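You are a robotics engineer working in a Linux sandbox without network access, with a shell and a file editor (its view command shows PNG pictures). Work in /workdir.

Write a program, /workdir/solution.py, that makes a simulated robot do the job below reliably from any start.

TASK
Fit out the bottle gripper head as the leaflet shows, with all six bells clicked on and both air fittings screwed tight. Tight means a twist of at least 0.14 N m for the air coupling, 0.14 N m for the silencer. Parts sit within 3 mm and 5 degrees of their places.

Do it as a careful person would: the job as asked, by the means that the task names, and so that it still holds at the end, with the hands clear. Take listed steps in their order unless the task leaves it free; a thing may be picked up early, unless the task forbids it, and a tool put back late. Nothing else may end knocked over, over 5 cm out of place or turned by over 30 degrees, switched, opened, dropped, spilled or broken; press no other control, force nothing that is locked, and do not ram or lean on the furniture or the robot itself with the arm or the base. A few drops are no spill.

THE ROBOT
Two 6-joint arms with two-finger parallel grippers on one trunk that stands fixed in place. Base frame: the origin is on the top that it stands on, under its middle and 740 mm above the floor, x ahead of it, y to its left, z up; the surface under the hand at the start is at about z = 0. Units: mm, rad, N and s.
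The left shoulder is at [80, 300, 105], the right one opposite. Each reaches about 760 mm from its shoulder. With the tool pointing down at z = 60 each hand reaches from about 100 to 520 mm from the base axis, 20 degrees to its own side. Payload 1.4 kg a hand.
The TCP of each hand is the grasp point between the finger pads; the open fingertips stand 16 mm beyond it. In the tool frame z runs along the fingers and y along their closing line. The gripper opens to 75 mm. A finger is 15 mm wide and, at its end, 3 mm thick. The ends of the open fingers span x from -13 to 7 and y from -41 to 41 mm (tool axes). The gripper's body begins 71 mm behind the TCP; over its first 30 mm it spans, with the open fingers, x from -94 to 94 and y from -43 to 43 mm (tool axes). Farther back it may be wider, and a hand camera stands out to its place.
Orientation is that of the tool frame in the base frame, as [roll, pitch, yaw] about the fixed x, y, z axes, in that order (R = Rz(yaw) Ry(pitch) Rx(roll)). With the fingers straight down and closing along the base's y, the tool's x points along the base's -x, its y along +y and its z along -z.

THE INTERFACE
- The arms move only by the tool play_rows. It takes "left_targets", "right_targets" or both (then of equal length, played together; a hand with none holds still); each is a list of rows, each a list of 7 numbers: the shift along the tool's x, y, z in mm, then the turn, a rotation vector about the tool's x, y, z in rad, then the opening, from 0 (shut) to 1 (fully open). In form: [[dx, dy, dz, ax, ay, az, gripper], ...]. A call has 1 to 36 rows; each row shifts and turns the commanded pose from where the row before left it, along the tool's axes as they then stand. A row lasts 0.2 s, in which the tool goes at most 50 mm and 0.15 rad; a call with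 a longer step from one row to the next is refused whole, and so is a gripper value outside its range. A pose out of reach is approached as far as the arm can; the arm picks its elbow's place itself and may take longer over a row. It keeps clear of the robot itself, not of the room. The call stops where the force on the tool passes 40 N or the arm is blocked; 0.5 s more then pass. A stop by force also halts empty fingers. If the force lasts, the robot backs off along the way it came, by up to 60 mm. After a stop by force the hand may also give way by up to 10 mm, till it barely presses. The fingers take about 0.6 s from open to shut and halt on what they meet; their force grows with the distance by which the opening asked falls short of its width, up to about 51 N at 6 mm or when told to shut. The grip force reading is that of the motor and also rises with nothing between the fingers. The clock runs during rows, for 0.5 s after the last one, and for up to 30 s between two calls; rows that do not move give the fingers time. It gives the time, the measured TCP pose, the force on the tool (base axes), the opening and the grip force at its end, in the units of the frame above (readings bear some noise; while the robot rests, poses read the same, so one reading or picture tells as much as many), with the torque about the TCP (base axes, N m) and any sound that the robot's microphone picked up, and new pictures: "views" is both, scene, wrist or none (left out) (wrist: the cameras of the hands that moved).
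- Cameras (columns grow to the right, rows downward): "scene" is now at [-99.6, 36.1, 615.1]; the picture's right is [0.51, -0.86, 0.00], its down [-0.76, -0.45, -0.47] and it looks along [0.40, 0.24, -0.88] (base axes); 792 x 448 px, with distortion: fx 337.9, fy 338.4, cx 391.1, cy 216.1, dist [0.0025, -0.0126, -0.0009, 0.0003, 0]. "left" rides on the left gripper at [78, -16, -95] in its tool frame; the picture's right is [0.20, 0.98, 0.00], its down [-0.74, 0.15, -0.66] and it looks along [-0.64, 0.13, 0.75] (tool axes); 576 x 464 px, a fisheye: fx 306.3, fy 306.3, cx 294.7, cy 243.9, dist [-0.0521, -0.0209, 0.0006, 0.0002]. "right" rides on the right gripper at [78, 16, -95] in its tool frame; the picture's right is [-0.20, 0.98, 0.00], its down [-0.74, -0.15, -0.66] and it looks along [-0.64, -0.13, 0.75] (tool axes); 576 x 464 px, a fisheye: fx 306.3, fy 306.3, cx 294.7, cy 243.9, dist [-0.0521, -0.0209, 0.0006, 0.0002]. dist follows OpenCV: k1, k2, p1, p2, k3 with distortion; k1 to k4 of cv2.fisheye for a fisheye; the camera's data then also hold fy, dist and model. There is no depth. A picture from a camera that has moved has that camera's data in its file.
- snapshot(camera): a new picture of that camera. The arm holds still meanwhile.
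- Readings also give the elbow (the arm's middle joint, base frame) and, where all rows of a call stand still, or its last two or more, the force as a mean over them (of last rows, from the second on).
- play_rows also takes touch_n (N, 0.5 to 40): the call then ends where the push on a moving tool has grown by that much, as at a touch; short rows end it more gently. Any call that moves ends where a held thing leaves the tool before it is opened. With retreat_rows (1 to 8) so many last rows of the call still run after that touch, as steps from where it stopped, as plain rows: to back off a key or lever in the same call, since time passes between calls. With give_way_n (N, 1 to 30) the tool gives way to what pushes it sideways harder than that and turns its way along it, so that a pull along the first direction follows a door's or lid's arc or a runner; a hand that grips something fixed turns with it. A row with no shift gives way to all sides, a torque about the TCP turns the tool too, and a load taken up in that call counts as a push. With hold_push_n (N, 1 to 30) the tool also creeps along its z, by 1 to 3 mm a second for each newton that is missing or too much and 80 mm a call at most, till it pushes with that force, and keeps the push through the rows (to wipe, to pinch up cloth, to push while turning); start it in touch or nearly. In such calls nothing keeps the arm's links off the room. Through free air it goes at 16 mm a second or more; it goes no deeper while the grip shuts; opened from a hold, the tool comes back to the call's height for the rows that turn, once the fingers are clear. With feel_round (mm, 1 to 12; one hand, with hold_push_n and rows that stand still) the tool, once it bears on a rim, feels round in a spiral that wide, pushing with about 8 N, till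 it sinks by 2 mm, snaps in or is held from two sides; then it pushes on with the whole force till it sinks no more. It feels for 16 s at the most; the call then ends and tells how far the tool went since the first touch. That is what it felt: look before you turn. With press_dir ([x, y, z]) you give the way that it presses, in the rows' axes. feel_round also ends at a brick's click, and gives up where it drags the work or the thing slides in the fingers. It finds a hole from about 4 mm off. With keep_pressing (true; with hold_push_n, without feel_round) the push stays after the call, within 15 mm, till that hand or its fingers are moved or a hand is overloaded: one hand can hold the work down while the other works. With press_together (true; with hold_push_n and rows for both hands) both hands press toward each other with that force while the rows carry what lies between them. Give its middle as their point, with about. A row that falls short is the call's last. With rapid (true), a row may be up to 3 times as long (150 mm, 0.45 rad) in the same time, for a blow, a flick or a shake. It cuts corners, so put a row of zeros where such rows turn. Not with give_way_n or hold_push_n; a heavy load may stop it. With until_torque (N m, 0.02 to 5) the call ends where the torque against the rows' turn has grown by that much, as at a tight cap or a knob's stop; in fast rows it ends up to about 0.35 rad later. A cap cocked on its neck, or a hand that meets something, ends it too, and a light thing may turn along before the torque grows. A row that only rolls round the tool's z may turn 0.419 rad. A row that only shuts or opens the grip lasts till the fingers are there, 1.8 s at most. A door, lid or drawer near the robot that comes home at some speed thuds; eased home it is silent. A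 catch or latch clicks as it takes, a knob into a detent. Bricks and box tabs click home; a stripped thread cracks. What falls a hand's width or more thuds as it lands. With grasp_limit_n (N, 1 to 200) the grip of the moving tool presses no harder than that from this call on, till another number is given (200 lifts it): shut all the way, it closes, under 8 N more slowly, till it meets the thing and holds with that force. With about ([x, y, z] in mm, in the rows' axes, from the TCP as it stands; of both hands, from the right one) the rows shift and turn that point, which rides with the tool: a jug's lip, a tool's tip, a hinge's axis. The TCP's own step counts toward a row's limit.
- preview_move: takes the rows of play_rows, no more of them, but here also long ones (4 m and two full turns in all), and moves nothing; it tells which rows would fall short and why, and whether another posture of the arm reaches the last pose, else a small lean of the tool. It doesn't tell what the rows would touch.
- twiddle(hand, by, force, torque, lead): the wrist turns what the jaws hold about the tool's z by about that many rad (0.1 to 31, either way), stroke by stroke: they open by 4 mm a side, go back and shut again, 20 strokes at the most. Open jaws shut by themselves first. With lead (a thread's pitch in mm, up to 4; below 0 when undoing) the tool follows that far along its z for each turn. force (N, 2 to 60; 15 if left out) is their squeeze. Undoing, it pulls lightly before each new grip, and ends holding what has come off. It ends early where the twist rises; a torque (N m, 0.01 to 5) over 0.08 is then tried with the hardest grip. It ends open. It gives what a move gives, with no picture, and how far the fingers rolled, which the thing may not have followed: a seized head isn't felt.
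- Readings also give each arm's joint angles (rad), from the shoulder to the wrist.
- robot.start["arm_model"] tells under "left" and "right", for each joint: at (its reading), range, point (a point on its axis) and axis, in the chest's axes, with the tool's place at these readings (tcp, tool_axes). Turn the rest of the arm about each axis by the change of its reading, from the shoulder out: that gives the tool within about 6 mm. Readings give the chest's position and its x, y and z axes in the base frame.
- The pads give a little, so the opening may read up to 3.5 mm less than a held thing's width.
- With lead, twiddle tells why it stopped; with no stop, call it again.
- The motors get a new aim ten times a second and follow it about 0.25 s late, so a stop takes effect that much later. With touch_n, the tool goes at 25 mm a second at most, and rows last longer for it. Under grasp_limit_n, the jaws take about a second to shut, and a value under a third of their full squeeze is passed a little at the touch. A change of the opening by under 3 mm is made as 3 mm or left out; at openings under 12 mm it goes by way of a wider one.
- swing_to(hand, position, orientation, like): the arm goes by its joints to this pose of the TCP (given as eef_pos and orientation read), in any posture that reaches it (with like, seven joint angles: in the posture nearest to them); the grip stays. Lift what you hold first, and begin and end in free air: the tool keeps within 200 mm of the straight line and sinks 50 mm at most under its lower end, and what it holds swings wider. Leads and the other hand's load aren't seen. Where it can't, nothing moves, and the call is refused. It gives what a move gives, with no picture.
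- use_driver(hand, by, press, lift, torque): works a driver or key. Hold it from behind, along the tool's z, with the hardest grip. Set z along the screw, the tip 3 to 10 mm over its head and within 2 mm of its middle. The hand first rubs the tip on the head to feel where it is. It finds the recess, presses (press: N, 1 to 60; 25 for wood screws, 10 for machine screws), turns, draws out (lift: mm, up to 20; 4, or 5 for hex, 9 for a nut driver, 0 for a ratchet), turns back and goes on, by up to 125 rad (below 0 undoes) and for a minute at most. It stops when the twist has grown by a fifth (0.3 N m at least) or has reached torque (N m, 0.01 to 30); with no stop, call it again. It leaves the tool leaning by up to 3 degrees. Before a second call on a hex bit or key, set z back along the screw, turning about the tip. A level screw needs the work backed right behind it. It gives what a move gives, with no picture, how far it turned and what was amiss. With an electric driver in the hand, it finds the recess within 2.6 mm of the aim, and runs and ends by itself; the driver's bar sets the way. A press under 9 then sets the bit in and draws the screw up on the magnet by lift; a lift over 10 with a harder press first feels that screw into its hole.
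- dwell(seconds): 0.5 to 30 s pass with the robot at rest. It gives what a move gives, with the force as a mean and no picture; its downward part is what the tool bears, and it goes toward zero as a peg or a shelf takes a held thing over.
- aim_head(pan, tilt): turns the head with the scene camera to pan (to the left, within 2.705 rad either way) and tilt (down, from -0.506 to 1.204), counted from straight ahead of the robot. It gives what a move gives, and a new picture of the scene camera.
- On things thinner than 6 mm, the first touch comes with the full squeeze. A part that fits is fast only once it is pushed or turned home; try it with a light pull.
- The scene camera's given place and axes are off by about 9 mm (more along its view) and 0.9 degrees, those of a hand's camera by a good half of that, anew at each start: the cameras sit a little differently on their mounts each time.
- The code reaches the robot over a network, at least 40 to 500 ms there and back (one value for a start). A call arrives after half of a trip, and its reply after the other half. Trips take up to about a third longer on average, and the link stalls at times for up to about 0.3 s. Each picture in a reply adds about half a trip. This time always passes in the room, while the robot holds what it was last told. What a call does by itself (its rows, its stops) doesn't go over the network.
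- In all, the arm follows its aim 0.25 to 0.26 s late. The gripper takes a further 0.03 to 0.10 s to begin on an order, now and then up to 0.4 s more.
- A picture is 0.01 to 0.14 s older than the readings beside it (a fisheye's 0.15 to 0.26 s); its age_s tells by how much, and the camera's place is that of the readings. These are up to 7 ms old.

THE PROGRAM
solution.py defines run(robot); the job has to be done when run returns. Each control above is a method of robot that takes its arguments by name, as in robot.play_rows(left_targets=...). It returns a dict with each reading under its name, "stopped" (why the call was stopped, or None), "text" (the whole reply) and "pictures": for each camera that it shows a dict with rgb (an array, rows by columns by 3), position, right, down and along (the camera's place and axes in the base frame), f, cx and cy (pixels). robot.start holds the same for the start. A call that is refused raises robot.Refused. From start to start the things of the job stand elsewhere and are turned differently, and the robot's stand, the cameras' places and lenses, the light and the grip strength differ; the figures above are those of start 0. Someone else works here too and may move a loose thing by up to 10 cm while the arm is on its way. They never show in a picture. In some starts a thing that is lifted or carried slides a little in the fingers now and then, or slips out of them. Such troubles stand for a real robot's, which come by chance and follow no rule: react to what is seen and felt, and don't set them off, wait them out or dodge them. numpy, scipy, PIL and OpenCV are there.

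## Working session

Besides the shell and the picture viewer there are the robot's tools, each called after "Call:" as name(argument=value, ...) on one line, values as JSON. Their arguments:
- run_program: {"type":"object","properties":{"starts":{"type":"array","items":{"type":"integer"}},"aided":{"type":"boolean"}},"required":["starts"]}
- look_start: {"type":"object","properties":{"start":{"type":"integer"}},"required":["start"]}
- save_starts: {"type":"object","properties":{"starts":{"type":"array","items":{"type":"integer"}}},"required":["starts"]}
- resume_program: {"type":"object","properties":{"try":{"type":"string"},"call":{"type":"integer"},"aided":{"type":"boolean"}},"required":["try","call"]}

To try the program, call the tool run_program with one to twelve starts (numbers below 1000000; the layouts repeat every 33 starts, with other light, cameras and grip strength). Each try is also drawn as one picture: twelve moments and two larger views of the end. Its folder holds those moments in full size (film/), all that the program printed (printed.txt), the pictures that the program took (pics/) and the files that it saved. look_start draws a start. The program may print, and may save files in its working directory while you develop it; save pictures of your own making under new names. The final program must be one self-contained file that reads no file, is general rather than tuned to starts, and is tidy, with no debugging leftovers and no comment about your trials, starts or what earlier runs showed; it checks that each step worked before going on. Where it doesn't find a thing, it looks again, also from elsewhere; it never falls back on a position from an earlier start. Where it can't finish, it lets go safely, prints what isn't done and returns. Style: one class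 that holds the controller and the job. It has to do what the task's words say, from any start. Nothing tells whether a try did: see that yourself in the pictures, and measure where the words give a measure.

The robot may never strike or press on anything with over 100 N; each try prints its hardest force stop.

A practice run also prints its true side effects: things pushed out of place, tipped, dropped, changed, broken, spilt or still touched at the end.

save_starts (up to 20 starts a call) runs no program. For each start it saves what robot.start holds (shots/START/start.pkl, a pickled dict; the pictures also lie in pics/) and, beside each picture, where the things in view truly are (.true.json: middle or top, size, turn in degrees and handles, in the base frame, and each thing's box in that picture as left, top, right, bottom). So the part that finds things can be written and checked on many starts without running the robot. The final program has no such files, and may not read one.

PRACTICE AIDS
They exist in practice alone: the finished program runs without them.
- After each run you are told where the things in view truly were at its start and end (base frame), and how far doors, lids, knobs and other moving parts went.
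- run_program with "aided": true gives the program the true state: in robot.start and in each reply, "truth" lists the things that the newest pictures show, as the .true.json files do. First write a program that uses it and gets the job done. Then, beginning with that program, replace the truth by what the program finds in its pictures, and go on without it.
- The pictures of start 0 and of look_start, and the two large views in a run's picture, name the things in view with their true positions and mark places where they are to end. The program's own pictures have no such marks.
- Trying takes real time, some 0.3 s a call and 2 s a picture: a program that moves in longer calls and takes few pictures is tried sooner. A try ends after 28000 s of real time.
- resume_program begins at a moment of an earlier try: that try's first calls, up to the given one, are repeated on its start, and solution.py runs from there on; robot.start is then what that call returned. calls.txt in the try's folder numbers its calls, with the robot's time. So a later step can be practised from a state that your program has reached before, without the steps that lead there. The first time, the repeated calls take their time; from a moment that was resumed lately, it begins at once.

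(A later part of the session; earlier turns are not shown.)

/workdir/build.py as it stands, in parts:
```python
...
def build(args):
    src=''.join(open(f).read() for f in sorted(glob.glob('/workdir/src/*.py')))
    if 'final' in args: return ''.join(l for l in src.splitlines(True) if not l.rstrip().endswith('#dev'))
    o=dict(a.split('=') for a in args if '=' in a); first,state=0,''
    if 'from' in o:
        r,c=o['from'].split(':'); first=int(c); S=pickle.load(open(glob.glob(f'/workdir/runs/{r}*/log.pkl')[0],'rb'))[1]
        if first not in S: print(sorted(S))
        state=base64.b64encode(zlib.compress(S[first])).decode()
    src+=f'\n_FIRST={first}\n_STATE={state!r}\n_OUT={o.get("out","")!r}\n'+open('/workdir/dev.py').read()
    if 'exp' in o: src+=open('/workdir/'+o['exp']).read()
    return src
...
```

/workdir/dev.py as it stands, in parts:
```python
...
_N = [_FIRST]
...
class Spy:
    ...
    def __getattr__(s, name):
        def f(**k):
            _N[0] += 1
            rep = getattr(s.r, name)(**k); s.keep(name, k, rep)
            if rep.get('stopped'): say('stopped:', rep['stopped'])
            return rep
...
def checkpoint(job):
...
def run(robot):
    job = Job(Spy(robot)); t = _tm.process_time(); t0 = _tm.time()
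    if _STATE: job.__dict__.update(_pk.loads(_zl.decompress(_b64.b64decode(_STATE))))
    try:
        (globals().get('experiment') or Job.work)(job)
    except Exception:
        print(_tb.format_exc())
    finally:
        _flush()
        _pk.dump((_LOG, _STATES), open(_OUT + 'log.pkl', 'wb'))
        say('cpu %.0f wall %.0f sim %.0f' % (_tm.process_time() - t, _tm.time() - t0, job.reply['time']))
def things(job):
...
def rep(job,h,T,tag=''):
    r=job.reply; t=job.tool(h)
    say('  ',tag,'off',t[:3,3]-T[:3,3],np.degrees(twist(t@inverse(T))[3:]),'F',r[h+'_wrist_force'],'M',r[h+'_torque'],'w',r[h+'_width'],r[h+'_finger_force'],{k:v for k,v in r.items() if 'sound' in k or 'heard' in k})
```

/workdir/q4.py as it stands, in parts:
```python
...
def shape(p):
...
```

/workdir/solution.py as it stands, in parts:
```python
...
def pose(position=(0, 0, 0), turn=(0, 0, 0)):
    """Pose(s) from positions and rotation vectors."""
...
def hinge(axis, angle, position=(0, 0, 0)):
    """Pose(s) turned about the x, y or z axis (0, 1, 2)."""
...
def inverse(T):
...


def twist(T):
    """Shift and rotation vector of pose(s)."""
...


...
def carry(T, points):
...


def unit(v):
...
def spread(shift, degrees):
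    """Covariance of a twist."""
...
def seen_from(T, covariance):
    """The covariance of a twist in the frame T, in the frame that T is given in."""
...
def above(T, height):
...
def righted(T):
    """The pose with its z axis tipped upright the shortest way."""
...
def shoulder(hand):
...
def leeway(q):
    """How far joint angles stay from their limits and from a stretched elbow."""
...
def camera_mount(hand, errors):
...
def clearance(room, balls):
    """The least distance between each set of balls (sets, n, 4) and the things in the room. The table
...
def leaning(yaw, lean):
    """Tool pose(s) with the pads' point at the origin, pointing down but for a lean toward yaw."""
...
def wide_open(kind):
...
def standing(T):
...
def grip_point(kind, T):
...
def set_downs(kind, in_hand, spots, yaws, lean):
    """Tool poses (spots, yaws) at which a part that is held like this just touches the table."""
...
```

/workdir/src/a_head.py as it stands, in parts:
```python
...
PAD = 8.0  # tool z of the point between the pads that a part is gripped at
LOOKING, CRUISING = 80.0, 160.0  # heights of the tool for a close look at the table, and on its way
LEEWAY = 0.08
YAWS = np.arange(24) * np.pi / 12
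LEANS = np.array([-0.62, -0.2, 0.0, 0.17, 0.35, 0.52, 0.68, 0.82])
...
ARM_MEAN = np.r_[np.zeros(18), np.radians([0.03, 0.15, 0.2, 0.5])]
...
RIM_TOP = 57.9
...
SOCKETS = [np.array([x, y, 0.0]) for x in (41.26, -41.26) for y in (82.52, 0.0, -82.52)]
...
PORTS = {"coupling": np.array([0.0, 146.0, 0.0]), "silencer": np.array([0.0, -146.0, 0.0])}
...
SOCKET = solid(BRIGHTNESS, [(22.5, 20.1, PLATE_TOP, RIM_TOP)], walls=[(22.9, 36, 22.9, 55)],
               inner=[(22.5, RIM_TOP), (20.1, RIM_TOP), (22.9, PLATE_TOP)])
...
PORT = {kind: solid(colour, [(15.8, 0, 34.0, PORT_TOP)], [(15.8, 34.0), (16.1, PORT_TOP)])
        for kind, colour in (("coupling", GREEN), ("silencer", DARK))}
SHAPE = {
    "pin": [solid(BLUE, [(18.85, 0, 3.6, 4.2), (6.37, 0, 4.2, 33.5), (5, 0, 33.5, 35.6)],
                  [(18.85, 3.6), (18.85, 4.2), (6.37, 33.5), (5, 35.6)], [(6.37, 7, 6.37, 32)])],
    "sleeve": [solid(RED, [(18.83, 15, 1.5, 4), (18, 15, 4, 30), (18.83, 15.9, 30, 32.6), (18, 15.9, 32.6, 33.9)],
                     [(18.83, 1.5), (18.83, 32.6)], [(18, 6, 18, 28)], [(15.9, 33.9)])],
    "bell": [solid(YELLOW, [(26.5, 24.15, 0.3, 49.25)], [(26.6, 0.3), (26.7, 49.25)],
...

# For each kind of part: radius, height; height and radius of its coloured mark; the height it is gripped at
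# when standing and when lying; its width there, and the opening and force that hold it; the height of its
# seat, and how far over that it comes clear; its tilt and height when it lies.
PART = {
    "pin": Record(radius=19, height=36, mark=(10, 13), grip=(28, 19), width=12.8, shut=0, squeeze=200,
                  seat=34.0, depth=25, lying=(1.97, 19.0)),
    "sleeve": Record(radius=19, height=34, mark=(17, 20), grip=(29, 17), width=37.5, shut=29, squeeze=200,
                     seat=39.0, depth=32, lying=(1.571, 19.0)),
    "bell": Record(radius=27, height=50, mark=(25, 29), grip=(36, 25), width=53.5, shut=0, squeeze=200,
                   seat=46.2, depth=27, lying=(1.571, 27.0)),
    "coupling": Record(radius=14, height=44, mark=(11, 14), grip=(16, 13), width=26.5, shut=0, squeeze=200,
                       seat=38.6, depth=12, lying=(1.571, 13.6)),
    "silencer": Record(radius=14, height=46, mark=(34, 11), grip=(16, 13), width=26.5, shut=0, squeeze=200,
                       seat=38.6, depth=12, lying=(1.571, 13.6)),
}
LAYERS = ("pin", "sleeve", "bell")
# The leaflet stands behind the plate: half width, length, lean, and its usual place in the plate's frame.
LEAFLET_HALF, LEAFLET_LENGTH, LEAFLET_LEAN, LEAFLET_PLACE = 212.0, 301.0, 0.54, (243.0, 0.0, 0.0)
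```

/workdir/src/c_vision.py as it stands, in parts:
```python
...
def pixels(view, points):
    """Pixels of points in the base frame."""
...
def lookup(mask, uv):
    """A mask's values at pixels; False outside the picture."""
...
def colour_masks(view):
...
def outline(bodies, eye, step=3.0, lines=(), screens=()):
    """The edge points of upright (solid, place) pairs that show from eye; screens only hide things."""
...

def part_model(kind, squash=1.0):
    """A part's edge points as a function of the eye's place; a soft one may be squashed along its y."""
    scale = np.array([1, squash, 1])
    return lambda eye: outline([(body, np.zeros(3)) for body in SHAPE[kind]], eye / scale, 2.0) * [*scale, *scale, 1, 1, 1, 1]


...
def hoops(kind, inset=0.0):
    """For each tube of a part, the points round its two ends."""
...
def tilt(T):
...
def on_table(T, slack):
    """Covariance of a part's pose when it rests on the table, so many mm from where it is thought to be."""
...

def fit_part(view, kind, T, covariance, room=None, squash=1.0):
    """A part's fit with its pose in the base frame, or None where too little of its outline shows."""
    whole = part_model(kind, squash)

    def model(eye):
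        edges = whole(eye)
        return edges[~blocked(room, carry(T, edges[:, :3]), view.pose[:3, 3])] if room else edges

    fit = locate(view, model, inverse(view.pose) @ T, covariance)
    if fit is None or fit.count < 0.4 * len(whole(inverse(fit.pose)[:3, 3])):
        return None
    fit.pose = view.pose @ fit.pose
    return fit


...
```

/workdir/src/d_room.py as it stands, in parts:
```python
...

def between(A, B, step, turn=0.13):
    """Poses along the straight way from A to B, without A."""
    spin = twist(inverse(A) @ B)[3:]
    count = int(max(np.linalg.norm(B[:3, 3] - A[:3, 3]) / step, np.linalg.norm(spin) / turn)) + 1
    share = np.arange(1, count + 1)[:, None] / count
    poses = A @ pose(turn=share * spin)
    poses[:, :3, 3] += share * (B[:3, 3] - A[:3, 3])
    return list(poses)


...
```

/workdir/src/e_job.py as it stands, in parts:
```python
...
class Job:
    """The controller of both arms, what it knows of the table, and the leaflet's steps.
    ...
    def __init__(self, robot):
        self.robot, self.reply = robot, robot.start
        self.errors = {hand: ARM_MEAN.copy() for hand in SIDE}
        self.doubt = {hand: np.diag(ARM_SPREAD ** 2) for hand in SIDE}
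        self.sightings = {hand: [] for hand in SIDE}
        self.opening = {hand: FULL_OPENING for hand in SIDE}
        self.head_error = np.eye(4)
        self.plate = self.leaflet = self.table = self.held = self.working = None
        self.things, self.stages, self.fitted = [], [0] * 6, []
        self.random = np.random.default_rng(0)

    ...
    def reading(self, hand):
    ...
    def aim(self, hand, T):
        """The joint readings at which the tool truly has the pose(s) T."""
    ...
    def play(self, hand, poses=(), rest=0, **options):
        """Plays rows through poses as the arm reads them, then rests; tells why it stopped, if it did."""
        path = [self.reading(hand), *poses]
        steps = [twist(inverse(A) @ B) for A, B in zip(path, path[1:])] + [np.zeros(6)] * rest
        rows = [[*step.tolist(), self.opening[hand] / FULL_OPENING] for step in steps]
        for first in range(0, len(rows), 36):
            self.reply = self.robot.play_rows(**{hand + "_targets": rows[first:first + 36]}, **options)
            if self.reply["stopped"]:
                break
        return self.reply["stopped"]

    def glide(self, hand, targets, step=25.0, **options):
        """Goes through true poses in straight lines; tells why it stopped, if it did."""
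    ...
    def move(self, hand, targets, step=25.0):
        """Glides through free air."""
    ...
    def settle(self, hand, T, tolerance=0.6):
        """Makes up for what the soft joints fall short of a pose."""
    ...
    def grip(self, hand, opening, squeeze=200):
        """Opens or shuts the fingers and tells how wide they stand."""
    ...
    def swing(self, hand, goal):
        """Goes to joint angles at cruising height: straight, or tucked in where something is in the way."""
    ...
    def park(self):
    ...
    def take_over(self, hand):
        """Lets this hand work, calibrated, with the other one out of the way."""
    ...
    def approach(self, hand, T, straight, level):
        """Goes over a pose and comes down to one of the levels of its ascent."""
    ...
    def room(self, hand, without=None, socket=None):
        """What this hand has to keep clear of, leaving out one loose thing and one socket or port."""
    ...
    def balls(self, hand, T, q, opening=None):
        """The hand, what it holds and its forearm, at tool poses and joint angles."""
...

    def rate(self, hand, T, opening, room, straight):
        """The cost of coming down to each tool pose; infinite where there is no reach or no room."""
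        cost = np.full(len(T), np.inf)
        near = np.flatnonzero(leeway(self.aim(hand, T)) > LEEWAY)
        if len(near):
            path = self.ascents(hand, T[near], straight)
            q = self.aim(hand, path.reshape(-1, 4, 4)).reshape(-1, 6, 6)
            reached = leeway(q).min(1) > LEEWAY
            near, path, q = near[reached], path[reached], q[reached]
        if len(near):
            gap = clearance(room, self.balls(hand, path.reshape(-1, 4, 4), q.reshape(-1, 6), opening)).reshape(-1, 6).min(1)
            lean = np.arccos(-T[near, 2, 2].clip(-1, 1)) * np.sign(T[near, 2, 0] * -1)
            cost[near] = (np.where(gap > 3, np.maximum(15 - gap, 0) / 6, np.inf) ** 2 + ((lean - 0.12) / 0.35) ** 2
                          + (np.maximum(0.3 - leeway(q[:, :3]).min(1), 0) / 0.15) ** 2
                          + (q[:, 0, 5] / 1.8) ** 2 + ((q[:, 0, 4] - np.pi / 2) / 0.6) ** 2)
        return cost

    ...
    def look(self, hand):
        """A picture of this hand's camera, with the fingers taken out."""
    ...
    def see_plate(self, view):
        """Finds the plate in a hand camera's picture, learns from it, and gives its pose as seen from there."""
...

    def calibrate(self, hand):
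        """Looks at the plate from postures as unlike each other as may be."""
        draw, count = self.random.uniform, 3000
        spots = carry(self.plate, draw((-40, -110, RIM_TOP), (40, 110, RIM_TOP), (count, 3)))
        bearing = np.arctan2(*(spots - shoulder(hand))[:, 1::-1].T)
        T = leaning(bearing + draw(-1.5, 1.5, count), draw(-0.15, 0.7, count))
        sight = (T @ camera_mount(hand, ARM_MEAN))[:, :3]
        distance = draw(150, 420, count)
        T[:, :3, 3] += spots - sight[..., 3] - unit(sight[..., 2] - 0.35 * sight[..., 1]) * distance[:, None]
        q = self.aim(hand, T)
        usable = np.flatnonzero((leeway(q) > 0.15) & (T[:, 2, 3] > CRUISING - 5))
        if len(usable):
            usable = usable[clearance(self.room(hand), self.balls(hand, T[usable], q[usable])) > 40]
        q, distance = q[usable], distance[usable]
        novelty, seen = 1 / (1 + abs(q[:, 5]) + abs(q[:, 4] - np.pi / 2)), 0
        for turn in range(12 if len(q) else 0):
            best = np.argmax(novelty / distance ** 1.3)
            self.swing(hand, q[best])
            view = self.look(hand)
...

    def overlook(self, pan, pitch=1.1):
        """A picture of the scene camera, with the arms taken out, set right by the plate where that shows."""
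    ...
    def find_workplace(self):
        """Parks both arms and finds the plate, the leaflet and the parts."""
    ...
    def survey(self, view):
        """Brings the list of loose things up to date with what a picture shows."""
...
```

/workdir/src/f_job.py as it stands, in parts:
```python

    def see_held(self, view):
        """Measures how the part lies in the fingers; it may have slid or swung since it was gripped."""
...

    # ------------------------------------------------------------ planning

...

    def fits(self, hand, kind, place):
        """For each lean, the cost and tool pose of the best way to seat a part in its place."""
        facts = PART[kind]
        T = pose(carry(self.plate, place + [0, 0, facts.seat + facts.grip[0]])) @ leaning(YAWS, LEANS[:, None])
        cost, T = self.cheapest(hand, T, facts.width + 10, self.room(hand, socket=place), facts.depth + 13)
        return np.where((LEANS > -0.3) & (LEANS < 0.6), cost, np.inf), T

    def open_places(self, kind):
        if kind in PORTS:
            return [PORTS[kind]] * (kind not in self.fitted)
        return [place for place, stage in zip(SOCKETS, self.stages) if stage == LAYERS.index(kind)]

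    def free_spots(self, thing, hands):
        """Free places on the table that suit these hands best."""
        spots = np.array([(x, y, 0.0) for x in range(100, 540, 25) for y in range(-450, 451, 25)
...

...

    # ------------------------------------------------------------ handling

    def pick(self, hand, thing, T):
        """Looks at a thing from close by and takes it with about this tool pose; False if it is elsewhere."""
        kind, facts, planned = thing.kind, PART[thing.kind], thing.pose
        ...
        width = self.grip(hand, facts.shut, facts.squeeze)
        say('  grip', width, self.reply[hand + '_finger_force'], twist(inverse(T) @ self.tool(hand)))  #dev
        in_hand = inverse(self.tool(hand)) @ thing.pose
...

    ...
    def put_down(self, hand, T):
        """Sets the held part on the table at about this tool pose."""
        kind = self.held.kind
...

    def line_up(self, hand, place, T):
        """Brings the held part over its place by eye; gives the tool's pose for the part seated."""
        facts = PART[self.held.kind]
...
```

View /workdir/v/a.png

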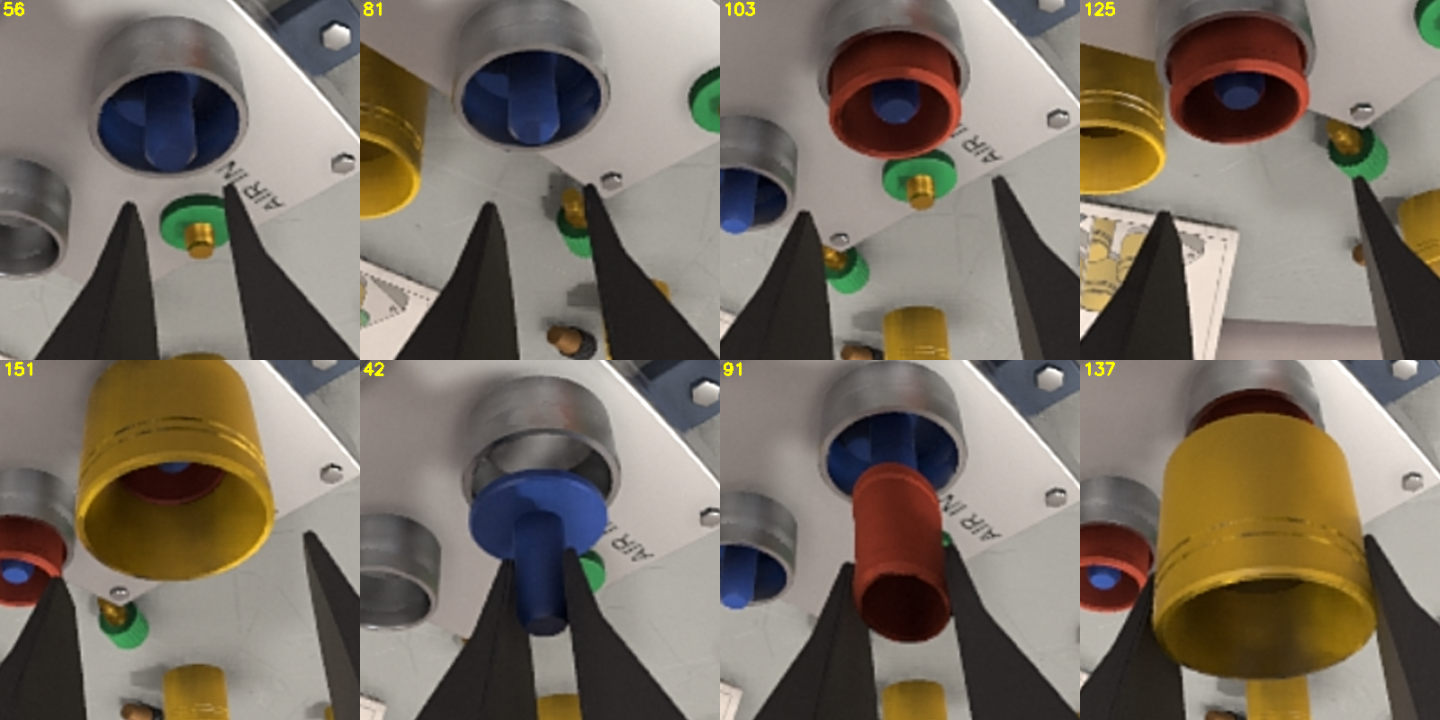

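```bash
cd /workdir; cp -r src src_bak1; python3 - <<'E'
def sub(f,a,b,n=1):
    s=open(f).read(); assert s.count(a)>=1,(f,a); open(f,'w').write(s.replace(a,b) if n==0 else s.replace(a,b,n))
f='src/a_head.py'
s=open(f).read(); a=s.index('\n# For each kind of part'); b=s.index('LAYERS =')
s=s[:a]+'''# For each kind of part: radius, height; height and radius of its coloured mark; the height it is gripped at
# when standing and when lying; its width there, and the opening that holds it; the height of its seat, how
# far over that it rests till it is clicked or screwed home, and comes clear; its tilt and height when it lies.
PART = {
    "pin": Record(radius=19, height=36, mark=(10, 13), grip=(28, 19), width=12.8, shut=0,
                  seat=34.0, rest=0.0, depth=25, lying=(1.97, 19.0)),
    "sleeve": Record(radius=19, height=34, mark=(17, 20), grip=(29, 17), width=37.5, shut=28,
                     seat=39.0, rest=0.0, depth=32, lying=(1.571, 19.0)),
    "bell": Record(radius=27, height=50, mark=(25, 29), grip=(36, 25), width=53.0, shut=0,
                   seat=46.2, rest=3.0, depth=27, lying=(1.571, 27.0)),
    "coupling": Record(radius=14, height=44, mark=(11, 14), grip=(16, 13), width=26.5, shut=0,
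                       seat=38.6, rest=5.5, depth=12, lying=(1.571, 13.6)),
    "silencer": Record(radius=14, height=46, mark=(34, 11), grip=(16, 13), width=26.5, shut=0,
                       seat=38.6, rest=5.5, depth=12, lying=(1.571, 13.6)),
}
TIGHT = 0.25  # N m beyond the free-running twist, well over the 0.14 that is asked
'''+s[b:]
open(f,'w').write(s)

f='src/c_vision.py'
sub(f,'''def part_model(kind, squash=1.0):
    """A part's edge points as a function of the eye's place; a soft one may be squashed along its y."""
    scale = np.array([1, squash, 1])
    return lambda eye: outline([(body, np.zeros(3)) for body in SHAPE[kind]], eye / scale, 2.0) * [*scale, *scale, 1, 1, 1, 1]
''','''def part_model(kind, squash=1.0, screens=()):
    """A part's edge points as a function of the eye's place; a soft one may be squashed along its y."""
    scale, bodies = np.array([1, squash, 1]), [(body, np.zeros(3)) for body in SHAPE[kind]]
    return lambda eye: outline(bodies, eye / scale, 2.0, screens=screens) * [*scale, *scale, 1, 1, 1, 1]
''')
sub(f,'''def fit_part(view, kind, T, covariance, room=None, squash=1.0):
    """A part's fit with its pose in the base frame, or None where too little of its outline shows."""
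    whole = part_model(kind, squash)
''','''def fit_part(view, kind, T, covariance, room=None, **looks):
    """A part's fit with its pose in the base frame, or None where too little of its outline shows."""
    whole = part_model(kind, **looks)
''')

f='src/e_job.py'
sub(f,'''        self.things, self.stages, self.fitted = [], [0] * 6, []
''','''        self.things, self.stages, self.fitted, self.snapped = [], [0] * 6, [], False
''')
sub(f,'''            if self.reply["stopped"]:
                break
        return self.reply["stopped"]''','''            self.snapped |= "snap" in str(self.reply.get("heard"))
            if self.reply["stopped"]:
                break
        return self.reply["stopped"]''')
s=open(f).read(); a=s.index('    def calibrate'); b=s.index('        novelty, seen =')
s=s[:a]+'''    def outlooks(self, hand, spots, distance):
        """Random postures from which the camera looks at the spots from so far, and which of them will do."""
        draw, count = self.random.uniform, len(spots)
        bearing = np.arctan2(*(spots - shoulder(hand))[:, 1::-1].T)
        T = leaning(bearing + draw(-1.5, 1.5, count), draw(-0.15, 0.7, count))
        sight = (T @ camera_mount(hand, ARM_MEAN))[:, :3]
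        T[:, :3, 3] += spots - sight[..., 3] - unit(sight[..., 2] - 0.35 * sight[..., 1]) * distance[:, None]
        q = self.aim(hand, T)
        usable = np.flatnonzero((leeway(q) > 0.15) & (T[:, 2, 3] > CRUISING - 5))
        if len(usable):
            usable = usable[clearance(self.room(hand), self.balls(hand, T[usable], q[usable])) > 40]
        return q[usable], distance[usable]

    def calibrate(self, hand):
        """Looks at the plate from postures as unlike each other as may be."""
        spots = carry(self.plate, self.random.uniform((-40, -110, RIM_TOP), (40, 110, RIM_TOP), (3000, 3)))
        q, distance = self.outlooks(hand, spots, self.random.uniform(150, 420, 3000))
'''+s[b:]
s+='''
    def missing(self, kind):
        """How many parts of this kind are neither on the plate nor known to be loose."""
        needed = sum(stage <= LAYERS.index(kind) for stage in self.stages) if kind in LAYERS else kind not in self.fitted
        return needed - sum(thing.kind == kind for thing in self.things)

    def inspect(self, hand, spot):
        """Surveys a spot on the table with this hand's camera; False where it can't get there."""
        q, distance = self.outlooks(hand, np.tile(spot, (300, 1)), self.random.uniform(200, 380, 300))
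        if len(q):
            self.take_over(hand)
            self.swing(hand, q[np.argmin(distance / 100 + abs(q[:, 5]) + abs(q[:, 4] - np.pi / 2))])
            self.survey(self.look(hand))
        return len(q) > 0

    def search(self, kind, near):
        """Looks for one more part of a kind: from above, then with the hands' cameras, outward from a point."""
        missing = self.missing(kind)
        self.park()
        for pan in sorted(np.linspace(-1.4, 1.4, 5) + self.random.uniform(-0.2, 0.2), key=lambda pan: abs(pan - np.arctan2(near[1], near[0] + 100))):
            self.survey(self.overlook(pan, self.random.uniform(0.9, 1.2)))
            if self.missing(kind) < missing:
                return
        shift = self.random.uniform(-50, 50, 3) * [1, 1, 0]
        spots = [shift + (x, y, 0) for x in range(60, 700, 190) for y in range(-570, 571, 190)]
        spots.sort(key=lambda spot: (spot[1] * near[1] < 0, np.linalg.norm(spot - near)))
        for spot in spots:
            if self.inspect("left" if spot[1] > 0 else "right", spot) and self.missing(kind) < missing:
                return
'''
open(f,'w').write(s)

f='src/f_job.py'
s=open(f).read()
a=s.index('    def see_held'); b=s.index('    # ------------------------------------------------------------ planning')
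s=s[:a]+'''    def holding(self, hand):
        return self.reply[hand + "_width"] > 6 and self.reply[hand + "_finger_force"] > 1.5

    def see_held(self, view):
        """Measures how the part lies in the fingers; it may have slid or swung since it was gripped."""
        kind, tool = self.held.kind, self.tool(view.hand)
        pads = inverse(self.held.pose) @ pose((0, 0, PAD))
        squash = min(self.reply[view.hand + "_width"] / PART[kind].width, 1) if kind == "sleeve" else 1

        def fit(swing, covariance):
            T = tool @ hinge(1, swing, (0, 0, PAD)) @ inverse(pads)
            return fit_part(view, kind, T, seen_from(pads, covariance), squash=squash)

        firm = fit(0, spread(0.8, 0.6))
        fits = [firm, fit(0, spread([4, 0.8, 4], [1, 7, 1]))]
        if not any(fit and fit.score > 0.55 for fit in fits):
            fits += [fit(swing, spread([6, 0.8, 6], [1, 7, 1])) for swing in np.arange(-4, 5) * 0.3]
        best = max(filter(None, fits), key=lambda fit: fit.score + 0.05 * (fit is firm), default=None)
        say('  held', [f and round(float(f.score), 2) for f in fits], best and twist(inverse(pads) @ inverse(self.held.pose) @ inverse(tool) @ best.pose @ pads) * [1, 1, 1, 57, 57, 57])  #dev
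        if not best or best.score < 0.45:
            return False
        self.held.pose = inverse(tool) @ best.pose
        return True

'''+s[b:]
a=s.index('    def fits(self'); b=s.index('    def open_places')
s=s[:a]+'''    def fits(self, hand, kind, place):
        """For each lean, the cost and tool pose of the best way to seat a part; a fitting needs room to turn."""
        facts = PART[kind]
        T = pose(carry(self.plate, place + [0, 0, facts.seat + facts.grip[0]])) @ leaning(YAWS, LEANS[:, None])
        cost = self.rate(hand, T.reshape(-1, 4, 4), facts.width + 10, self.room(hand, socket=place), facts.depth + 13)
        cost = cost.reshape(T.shape[:2]) + np.where((LEANS > -0.3) & (LEANS < 0.6), 0, np.inf)[:, None]
        if kind in PORTS:
            cost = np.min([np.mean([np.roll(cost, k, 1) for k in range(n + 1)], 0) + 24 / n for n in range(2, 8)], 0)
        return cost.min(1), T[np.arange(len(T)), cost.argmin(1)]

'''+s[b:]
s=s.replace('''    def free_spots(self, thing, hands):
        """Free places on the table that suit these hands best."""''','''    def free_spots(self, thing, hands):
        """Free places on the table for a thing that suit these hands best."""''')
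a=s.index('    # ------------------------------------------------------------ handling')
s=s[:a]
open(f,'w').write(s)
E
cat > src/g_job.py <<'E'
    # ------------------------------------------------------------ handling

    def has_room(self, hand, T, opening, room, straight):
        return np.isfinite(self.rate(hand, T[None], opening, room, straight, 0.5)[0])

    def pick(self, hand, thing, T):
        """Looks at a thing from close by and takes it with about this tool pose; False if it is elsewhere."""
        kind, facts, planned = thing.kind, PART[thing.kind], thing.pose
        self.opening[hand] = wide_open(kind)
        self.approach(hand, T, 14, 3)
        view = self.look(hand)
        self.survey(view)
        fit = fit_part(view, kind, thing.pose, on_table(thing.pose, 6), self.room(hand, thing))
        say('  pick', fit and (round(float(fit.score), 2), fit.pose[:3, 3] - planned[:3, 3]))  #dev
        if not fit or fit.score < 0.55 or np.linalg.norm(fit.pose[:3, 3] - planned[:3, 3]) > 15:
            return False
        thing.pose = fit.pose
        turn = 0 if standing(planned) else np.angle((fit.pose[:2, 2] @ [1, 1j]) / (planned[:2, 2] @ [1, 1j]))
        T = hinge(2, turn, grip_point(kind, thing.pose)) @ pose(-grip_point(kind, planned)) @ T
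        if not self.has_room(hand, T, wide_open(kind), self.room(hand, thing), 14):
            return False
        self.move(hand, [above(T, 14), above(T, 6)], 15)
        self.move(hand, [T])
        self.settle(hand, T, 2.0)
        width = self.grip(hand, facts.shut)
        say('  grip', width, self.reply[hand + '_finger_force'], twist(inverse(T) @ self.tool(hand))[:3])  #dev
        if not self.holding(hand) or abs(width - (facts.shut or facts.width)) > 4:
            raise RuntimeError(f"the fingers missed a {kind}")
        in_hand = inverse(self.tool(hand)) @ thing.pose
        in_hand = in_hand @ hinge(2, np.arctan2(-in_hand[1, 0], in_hand[1, 1]))
        in_hand[1, 3] -= carry(inverse(self.tool(hand)), grip_point(kind, thing.pose))[1]
        self.held = Record(kind=kind, pose=in_hand)
        self.things = [other for other in self.things if other is not thing]
        self.move(hand, [above(self.tool(hand), 14)])
        return True

    def let_go(self, hand, opening, lift):
        """Opens the fingers and lifts them clear."""
        self.held = None
        self.grip(hand, opening)
        self.move(hand, [above(self.tool(hand), lift)])

    def put_down(self, hand, T):
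        """Sets the held part on the table at about this tool pose."""
        kind = self.held.kind
        self.approach(hand, T, 14, 3)
        view = self.look(hand)
        self.see_held(view)
        self.survey(view)
        T = above(T, -carry(T @ self.held.pose, np.vstack(hoops(kind)))[:, 2].min())
        if not self.has_room(hand, T, wide_open(kind), self.room(hand), 14):
            raise RuntimeError(f"there is no room to set a {kind} down")
        self.move(hand, [above(T, 14), above(T, 6)], 15)
        self.glide(hand, [above(T, -2)], 4, touch_n=5)
        rep(self, hand, T, 'down')  #dev
        rest = self.tool(hand) @ self.held.pose
        if tilt(rest) < 0.7:
            rest = pose(rest[:3, 3] * [1, 1, 0])
        self.things.append(Record(kind=kind, pose=rest, distance=300.0, tries=0))
        self.let_go(hand, wide_open(kind), 14)

    def set_aside(self, hand):
        """Sets the held part down on a free spot: standing if it can, or else lying."""
        kind, tilts = self.held.kind, tilt(leaning(0.0, LEANS) @ self.held.pose)
        lean = LEANS[np.argmin(tilts if tilts.min() < 0.3 else abs(tilts - np.pi / 2) + 0.3 * abs(LEANS))]
        T = set_downs(kind, self.held.pose, self.free_spots(self.held, [hand]), YAWS[::2], lean).reshape(-1, 4, 4)
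        self.put_down(hand, T[np.argmin(self.rate(hand, T, wide_open(kind), self.room(hand), 14))])

    # ------------------------------------------------------------ fitting

    def line_up(self, hand, place, T):
        """Brings the held part over its place by eye; gives the tool's pose for the part seated."""
        facts = PART[self.held.kind]
        for _ in range(3):
            view = self.look(hand)
            plate = self.see_plate(view)
            say('  plate', plate is not None and carry(inverse(self.plate) @ plate, place + [0, 0, 50]) - place - [0, 0, 50])  #dev
            self.see_held(view)
            part_pose = righted(self.tool(hand) @ self.held.pose)
            part_pose[:3, 3] = carry(self.plate if plate is None else plate, place + [0, 0, facts.seat])
            T = part_pose @ inverse(self.held.pose)
            miss = twist(inverse(self.tool(hand)) @ above(T, facts.depth + 13))
            held, self.held = self.held, None
            fine, self.held = self.has_room(hand, T, facts.width + 10, self.room(hand, socket=place), facts.depth + 13), held
            if not fine:
                raise RuntimeError(f"a {held.kind} has slid too far in the fingers")
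            if np.linalg.norm(miss[:3]) < 8 and np.linalg.norm(miss[3:]) < 0.1:
                break
            self.move(hand, [above(T, facts.depth + 13)])
        for height in 8, 3:
            self.move(hand, [above(T, facts.depth + height)])
        rep(self, hand, above(T, facts.depth + 3), 'over')  #dev
        return T

    def height(self, hand, T):
        return self.tool(hand)[2, 3] - T[2, 3]

    def lower(self, hand, T):
        """Lowers the held part gently into its place; False if it catches on the way."""
        facts = PART[self.held.kind]
        for _ in range(5):
            before = self.height(hand, T)
            self.glide(hand, [above(T, max(facts.rest - 2, min(before, facts.depth) - 22))], 5, touch_n=6)
            rep(self, hand, T, 'lower')  #dev
            if not self.holding(hand):
                break
            if self.height(hand, T) < facts.rest + 2.5:
                return True
            if before - self.height(hand, T) < 1:
                break
        return False

    def insert(self, hand, place, T):
        """Puts the held part in its place, feeling for the way if it catches; gives the tool's seated pose."""
        kind, facts = self.held.kind, PART[self.held.kind]
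        self.approach(hand, T, facts.depth + 13, 2)
        for attempt in range(3):
            T = self.line_up(hand, place, T)
            if self.lower(hand, T):
                return T
            if (attempt or kind != "pin") and self.holding(hand):
                self.play(hand, rest=4, feel_round=4, hold_push_n=8, press_dir=(-T[2, :3]).tolist())
                say(self.reply['text'][-300:]); rep(self, hand, T, 'felt')  #dev
                if self.height(hand, T) < facts.rest + 2.5:
                    return above(self.tool(hand), -self.height(hand, T))
            if not self.holding(hand):
                break
            self.move(hand, [above(self.tool(hand), facts.depth + 13 - self.height(hand, T))])
        raise RuntimeError(f"a {kind} does not go in")

    def press(self, hand):
        """Pushes down, harder and harder, till something snaps, and takes the push off again."""
        start, pushed = self.tool(hand), 0.0
        while not self.snapped and pushed < 30 and self.reply[hand + "_wrist_force"][2] < 31:
            step = 3.0 if pushed else 8.0
            if self.play(hand, [above(self.reading(hand), -step)]):
                return
            pushed += step
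            rep(self, hand, start, 'press')  #dev
        self.play(hand, [above(self.reading(hand), pushed + self.height(hand, start))])
        rep(self, hand, start, 'eased')  #dev

    def click(self, hand, T):
        """Clicks the held bell on; if the fingers slide on it, presses it home by its funnel."""
        top = above(self.tool(hand) @ self.held.pose, -self.height(hand, T)) @ pose((0, 0, PART["bell"].height))
        self.held = None
        self.press(hand)
        self.let_go(hand, PART["bell"].width + 10, PART["bell"].depth + 6 - self.height(hand, T))
        for _ in range(2):
            if not self.snapped:
                over = pose(top[:3, 3] + [0, 0, 16] - carry(T, (0, 0, PAD))) @ T
                self.opening[hand] = 36
                self.move(hand, [above(over, 5)])
                self.move(hand, [over])
                self.glide(hand, [above(over, -30)], 5, touch_n=6)
                rep(self, hand, over, 'funnel')  #dev
                self.press(hand)
                self.move(hand, [above(over, 5)])
        return self.snapped

    def screw(self, hand, place, T):
        """Screws the held fitting down in strokes, then slowly till the twist shows that it is tight."""
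        kind, axis = self.held.kind, carry(T @ self.held.pose, (0, 0, 0))
        opening, self.held = PART[kind].width + 10, None

        def turned(angles, height):
            return hinge(2, angles, axis + [0, 0, height]) @ pose(-axis) @ T

        def twist_read():
            return self.reply[hand + "_torque"][2]

        angles = np.arange(-16, 17) * 0.13
        poses = turned(angles, 0)
        q = self.aim(hand, poses)
        free = leeway(q) > LEEWAY
        free[free] = clearance(self.room(hand, socket=place), self.balls(hand, poses[free], q[free], opening)) > 4
        last = max([-1, *np.flatnonzero(~free[:15])]) + 1
        first = min([last + 16, *np.flatnonzero(~free[17:]) + 17]) - 1
        stroke, idle, total, stiff = angles[last:16][::-1], [], 0.0, False
        say('  stroke', angles[first], angles[last])  #dev
        self.play(hand, [above(self.reading(hand), -3)])
        while total < 45:
            self.grip(hand, 0, 22)
            if stiff:
                twists = []
                for angle in np.linspace(angles[first], angles[last], 2 * (first - last) + 1)[2:14]:
                    if self.glide(hand, turned([angle], 0)):
                        break
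                    twists.append(twist_read() - np.clip(np.median(idle or [0.06]), 0, 0.15))
                    if sum(t > TIGHT for t in twists) >= 2:
                        break
                say('  twists', np.array(twists))  #dev
                if sum(t > TIGHT for t in twists) >= 2 or sum(t > 0.7 * TIGHT for t in twists) >= 5:
                    self.let_go(hand, opening, 40)
                    return True
                stiff = False
            else:
                start = self.tool(hand)
                stiff = self.glide(hand, turned(stroke, max(3.5 - 0.3 * total, -0.5)), until_torque=0.15)
                rep(self, hand, turned(angles[last], 0), 'stroke %.1f' % total)  #dev
                idle += [twist_read()] * (not stiff)
                stiff = stiff or twist_read() > 0.2
            now = twist(self.tool(hand) @ inverse(T))[5]
            total += max((angles[first] if len(idle) > 1 or total else 0) - now, 0.3)
            self.grip(hand, opening)
            height = max(5 - 0.3 * total, 1)
            self.move(hand, turned(np.r_[angles[(angles > now) & (angles < angles[first])], angles[first]], height))
            self.settle(hand, turned(angles[first], height), 1.5)
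            stroke = angles[last:first][::-1]
        self.let_go(hand, opening, 40)
        return False

    def sits(self, hand, kind, place):
        """Looks whether a part sits in its place; one that does not is noted as loose."""
        view = self.look(hand)
        plate = self.see_plate(view)
        base = (self.plate if plate is None else plate) @ pose(place)
        seat = above(base, PART[kind].seat)
        if kind == "pin":
            blue, a = colour_masks(view)["pin"], np.arange(36) * np.pi / 18
            stem = pixels(view, carry(seat, [(0, 0, z) for z in range(24, 35)]))
            rim = pixels(view, carry(base, np.column_stack([22 * np.cos(a), 22 * np.sin(a), 0 * a + RIM_TOP])))
            say('  sits', lookup(blue, stem).mean(), lookup(blue, rim).mean())  #dev
            if lookup(blue, stem).mean() > 0.6 and lookup(blue, rim).mean() < 0.25:
                return True
        else:
            screens = [(PORT.get(kind, SOCKET), np.array([0, 0, -PART[kind].seat]))]
            fit = fit_part(view, kind, seat, spread([1, 1, 4], 1.5), screens=screens)
            say('  sits', fit and (round(float(fit.score), 2), twist(inverse(seat) @ fit.pose) * [1, 1, 1, 57, 57, 57]))  #dev
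            if fit and fit.score > 0.5 and np.linalg.norm(fit.pose[:3, 3] - seat[:3, 3]) < 3 and tilt(fit.pose) < 0.09:
                return True
        return False

    def mount(self, hand, place, T):
        """Puts the held part in its place, makes it fast and checks it."""
        kind, facts = self.held.kind, PART[self.held.kind]
        self.snapped = False
        T = self.insert(hand, place, T)
        if kind == "bell":
            fast = self.click(hand, T)
        elif kind in PORTS:
            fast = self.screw(hand, place, T)
        else:
            fast = self.let_go(hand, facts.width + 10, facts.depth + 6) is None
        if kind in PORTS:
            self.fitted.append(kind)
        else:
            self.stages[[socket is place for socket in SOCKETS].index(True)] += 1
        if not (self.sits(hand, kind, place) and fast):
            say('  NOT SEATED?', kind, fast)  #dev

    # ------------------------------------------------------------ the leaflet's steps

    def advance(self, kind):
        """Does one carry toward mounting a part of this kind, or looks for one."""
        checkpoint(self)  #dev
        plan = self.plan(kind)
        if plan is None:
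            say(kind, 'no plan, missing', self.missing(kind)); things(self)  #dev
            self.search(kind, self.plate[:3, 3])
        elif plan.hand != self.working:
            self.take_over(plan.hand)
        else:
            say(kind, plan.hand, 'cost %.1f' % plan.cost, plan.thing.pose[:3, 3].round(), int(np.degrees(tilt(plan.thing.pose))), '->', plan.goal[:3, 3].round() if plan.place is None else plan.place, 'lean', int(np.degrees(np.arccos(-plan.grip[2, 2]))), 't', self.reply['time'])  #dev
            plan.thing.tries += 1
            if self.pick(plan.hand, plan.thing, plan.grip):
                if plan.place is None:
                    self.put_down(plan.hand, plan.goal)
                else:
                    self.mount(plan.hand, plan.place, plan.goal)

    def recover(self):
        """After a mishap: frees the hand, lifts it, and looks for what it has lost."""
        hand = self.working
        if hand is None:
            return
        self.play(hand, rest=2)
        lost = self.held if self.held and not self.holding(hand) else None
        if lost or not self.held:
            self.held = None
            self.grip(hand, self.reply[hand + "_width"] + 12)
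        near = self.tool(hand)[:3, 3] * [1, 1, 0]
        if self.tool(hand)[2, 3] < CRUISING - 30:
            self.glide(hand, [above(self.tool(hand), 25)])
        if self.held:
            self.set_aside(hand)
        else:
            self.inspect(hand, near)
            if lost and self.missing(lost.kind) > 0:
                self.search(lost.kind, near)

    def fit_all(self, kind):
        """Mounts all parts of a kind; False if that fails time and again."""
        fruitless, troubled = 0, False
        while self.open_places(kind) and fruitless < 14:
            count = len(self.open_places(kind))
            try:
                if troubled:
                    self.recover()
                troubled = False
                self.advance(kind)
            except (RuntimeError, self.robot.Refused) as mishap:
                print("Trying again:", mishap)
                troubled = True
            fruitless = 0 if len(self.open_places(kind)) < count else fruitless + 1
        return not self.open_places(kind)

    def work(self):
        try:
            if self.table is None:  #dev
                self.find_workplace()  #dev
            things(self)  #dev
            all(self.fit_all(kind) for kind in PART)
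            if self.held:
                self.recover()
            self.park()
        except (RuntimeError, self.robot.Refused) as mishap:
            print("Stopped:", mishap)
        undone = [kind for kind in PART if (min(self.stages) <= LAYERS.index(kind) if kind in LAYERS else kind not in self.fitted)]
        print("Not done: " + ", ".join(undone) if undone else "The head is fitted out.")
E
python3 - <<'E'
def sub(f,a,b,n=1):
    s=open(f).read(); assert s.count(a)>=1,(f,a); open(f,'w').write(s.replace(a,b) if n==0 else s.replace(a,b,n))
f='/workdir/src/e_job.py'
sub(f,'''    def rate(self, hand, T, opening, room, straight):
        """The cost of coming down to each tool pose; infinite where there is no reach or no room."""
        cost = np.full(len(T), np.inf)
        near = np.flatnonzero(leeway(self.aim(hand, T)) > LEEWAY)''','''    def rate(self, hand, T, opening, room, straight, caution=1.0):
        """The cost of coming down to each tool pose; infinite where there is no reach or no room."""
        cost = np.full(len(T), np.inf)
        near = np.flatnonzero(leeway(self.aim(hand, T)) > caution * LEEWAY)''')
sub(f,'reached = leeway(q).min(1) > LEEWAY','reached = leeway(q).min(1) > caution * LEEWAY')
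sub(f,'np.where(gap > 3, np.maximum','np.where(gap > 4 * caution - 1, np.maximum')
sub('/workdir/src/g_job.py','straight, 0.5)[0])','straight, 0.25)[0])')
sub('/workdir/dev.py',"if rep.get('stopped'): say('stopped:', rep['stopped'])","if rep.get('stopped') and 'changed by as much' not in rep['stopped']: say('stopped:', rep['stopped'][:150])\n            if rep.get('heard') and rep['heard']!='snap': say('heard:', rep['heard'])")
sub('/workdir/dev.py',"say('  ',tag,'off',t[:3,3]-T[:3,3],np.degrees(twist(t@inverse(T))[3:]),'F',r[h+'_wrist_force'],'M',r[h+'_torque'],'w',r[h+'_width'],r[h+'_finger_force'],{k:v for k,v in r.items() if 'sound' in k or 'heard' in k})",
 "say('  ',tag,'off',(t[:3,3]-T[:3,3]).round(1),np.degrees(twist(t@inverse(T))[3:]).round(1),'F',r[h+'_wrist_force'],'Mz',r[h+'_torque'][2],'w',r[h+'_width'],r[h+'_finger_force'],r.get('heard') or '','T' if r['stopped'] else '')")
E
cat >> dev.py <<'E'
_out = open(_OUT + 'say.txt', 'w')
_print = print
def say(*a):
    _print(f'[{_N[0]}]', *a, file=_out, flush=True)
def print(*a):
    say('!!', *a); _print(f'[{_N[0]}]', *[str(x)[-300:] for x in a], flush=True)
E
python3 build.py; python3 -c "
import ast;ast.parse(open('solution.py').read())"; python3 -m pyflakes solution.py 2>&1 | head; nproc
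```

```text
python3.13: No module named pyflakes
2
```

```bash
cd /workdir; python3 - <<'E'
def sub(f,a,b,n=1):
    s=open(f).read(); assert s.count(a)>=1,(f,a); open(f,'w').write(s.replace(a,b) if n==0 else s.replace(a,b,n))
g='src/g_job.py'
sub(g,'''            if self.table is None:  #dev
                self.find_workplace()  #dev
''','''            self.find_workplace()
''')
sub(g,'np.arange(-16, 17) * 0.13','np.arange(-16, 17) * 0.132')
sub('src/d_room.py','turn=0.13)','turn=0.145)')
sub('dev.py',"_zl.decompress(_b64.b64decode(_STATE))))","_zl.decompress(_b64.b64decode(_STATE)))); Job.find_workplace = lambda s: None")
E
python3 build.py
```

```text
(no output)
```

Call:
run_program(starts=[5,0])

```text
start 5: the program ran to its end; ended at 114 s after 63 calls; force stops 0; side effects: neck pin is still touched; picture: runs/013_start5/film.png
truly, at the start (base frame, mm): centring pin middle [217.0, -167.0, 18.0], turned -124.0 degrees; rubber sleeve middle [171.0, 92.0, 17.0], turned -107.0 degrees; centring pin middle [457.0, -11.0, 18.0], turned 122.0 degrees; rubber sleeve middle [330.0, -441.0, 17.0], turned 121.0 degrees; centring pin middle [342.0, -328.0, 18.0], turned -24.0 degrees; rubber sleeve middle [654.0, -252.0, 17.0], turned -176.0 degrees; centring pin middle [354.0, -222.0, 18.0], turned -21.0 degrees; rubber sleeve middle [248.0, -249.0, 17.0], turned 153.0 degrees; centring pin middle [445.0, -307.0, 18.0], turned -124.0 degrees; rubber sleeve middle [478.0, -163.0, 17.0], turned -95.0 degrees; centring pin middle [364.0, -128.0, 18.0], turned -150.0 degrees; rubber sleeve middle [468.0, -389.0, 17.0], turned 96.0 degrees; guide bell middle [463.0, 381.0, 25.0], turned -48.0 degrees; guide bell middle [95.0, 112.0,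 25.0], turned 81.0 degrees; guide bell middle [274.0, 424.0, 25.0], turned -103.0 degrees; guide bell middle [424.0, 118.0, 25.0], turned 129.0 degrees
truly, at the end (base frame, mm): centring pin middle [217.0, -167.0, 18.0], turned -124.0 degrees; rubber sleeve middle [171.0, 92.0, 17.0], turned -107.0 degrees; centring pin middle [264.0, 133.0, 52.0], turned 154.0 degrees; rubber sleeve middle [330.0, -441.0, 17.0], turned 121.0 degrees; centring pin middle [342.0, -328.0, 18.0], turned -24.0 degrees; rubber sleeve middle [654.0, -252.0, 17.0], turned -176.0 degrees; centring pin middle [344.0, 131.0, 92.0], turned 24.0 degrees; centring pin middle [445.0, -307.0, 18.0], turned -124.0 degrees; rubber sleeve middle [478.0, -163.0, 17.0], turned -95.0 degrees; rubber sleeve middle [468.0, -389.0, 17.0], turned 96.0 degrees; guide bell middle [463.0, 381.0, 25.0], turned -48.0 degrees; guide bell middle [95.0, 112.0, 25.0], turned 81.0 degrees; guide bell middle [274.0, 424.0, 25.0], turned -103.0 degrees; guide bell middle [424.0, 118.0, 25.0], turned 129.0 degrees; guide bell middle [411.0, 577.0, 25.0], turned -1.0 degrees; guide bell middle [191.0, 359.0, 25.0], turned -4.0 degrees
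[49] Trying again: a pin has slid too far in the fingers
[50] Trying again: a pose is out of reach
[51] Trying again: a pose is out of reach
[52] Trying again: a pose is out of reach
[53] Trying again: a pose is out of reach
[54] Trying again: a pose is out of reach
[55] Trying again: a pose is out of reach
[56] Trying again: a pose is out of reach
[57] Trying again: a pose is out of reach
[58] Trying again: a pose is out of reach
[59] Trying again: a pose is out of reach
[60] Trying again: a pose is out of reach
[61] Trying again: a pose is out of reach
[62] Trying again: a pose is out of reach
[63] Stopped: a pose is out of reach
[63] Not done: pin, sleeve, bell, coupling, silencer

start 0: the program ran to its end; ended at 81 s after 43 calls; force stops 0; side effects: neck pin is still touched; picture: runs/013_start0/film.png
truly, at the start (base frame, mm): centring pin middle [262.0, 23.0, 18.0], turned -83.0 degrees; rubber sleeve middle [273.0, -50.0, 17.0], turned 67.0 degrees; centring pin middle [495.0, 17.0, 18.0], turned -34.0 degrees; rubber sleeve middle [159.0, 143.0, 17.0], turned 38.0 degrees; centring pin middle [371.0, -103.0, 18.0], turned 16.0 degrees; rubber sleeve middle [235.0, -135.0, 17.0], turned -9.0 degrees; centring pin middle [496.0, 157.0, 18.0], turned -106.0 degrees; rubber sleeve middle [416.0, 244.0, 17.0], turned 14.0 degrees; centring pin middle [358.0, 44.0, 18.0], turned 161.0 degrees; rubber sleeve middle [508.0, -55.0, 17.0], turned 129.0 degrees; centring pin middle [628.0, -50.0, 18.0], turned 151.0 degrees; rubber sleeve middle [308.0, -233.0, 17.0], turned 124.0 degrees; guide bell middle [69.0, 460.0, 25.0], turned 95.0 degrees; guide bell middle [439.0, 723.0, 25.0], turned 56.0 degrees; guide bell middle [243.0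, 590.0, 25.0], turned 74.0 degrees; guide bell middle [351.0, 447.0, 25.0], turned 139.0 degrees
truly, at the end (base frame, mm): centring pin middle [264.0, 169.0, 93.0], turned -83.0 degrees; rubber sleeve middle [273.0, -50.0, 17.0], turned 67.0 degrees; centring pin middle [495.0, 17.0, 18.0], turned -34.0 degrees; rubber sleeve middle [159.0, 143.0, 17.0], turned 38.0 degrees; centring pin middle [371.0, -103.0, 18.0], turned 16.0 degrees; rubber sleeve middle [235.0, -135.0, 17.0], turned -9.0 degrees; centring pin middle [496.0, 157.0, 18.0], turned -106.0 degrees; rubber sleeve middle [416.0, 244.0, 17.0], turned 14.0 degrees; centring pin middle [358.0, 44.0, 18.0], turned 161.0 degrees; rubber sleeve middle [508.0, -55.0, 17.0], turned 129.0 degrees; centring pin middle [628.0, -50.0, 18.0], turned 151.0 degrees; rubber sleeve middle [308.0, -233.0, 17.0], turned 124.0 degrees; guide bell middle [69.0, 460.0, 25.0], turned 95.0 degrees; guide bell middle [439.0, 723.0, 25.0], turned 56.0 degrees; guide bell middle [243.0, 590.0, 25.0], turned 74.0 degrees; guide bell middle [351.0, 447.0, 25.0], turned 139.0 degrees
[30] Trying again: a pin has slid too far in the fingers
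[31] Trying again: a pose is out of reach
[32] Trying again: a pose is out of reach
[33] Trying again: a pose is out of reach
[34] Trying again: a pose is out of reach
[35] Trying again: a pose is out of reach
[36] Trying again: a pose is out of reach
[37] Trying again: a pose is out of reach
[38] Trying again: a pose is out of reach
[39] Trying again: a pose is out of reach
[40] Trying again: a pose is out of reach
[41] Trying again: a pose is out of reach
[42] Trying again: a pose is out of reach
[43] Stopped: a pose is out of reach
[43] Not done: pin, sleeve, bell, coupling, silencer
```

```bash
cd /workdir; ls runs
```

```text
002_start1
004_start5
005_start5
006_start5
007_start5
008_start5
009_start5
010_start5
011_start5
012_start5
013_start0
013_start5
```

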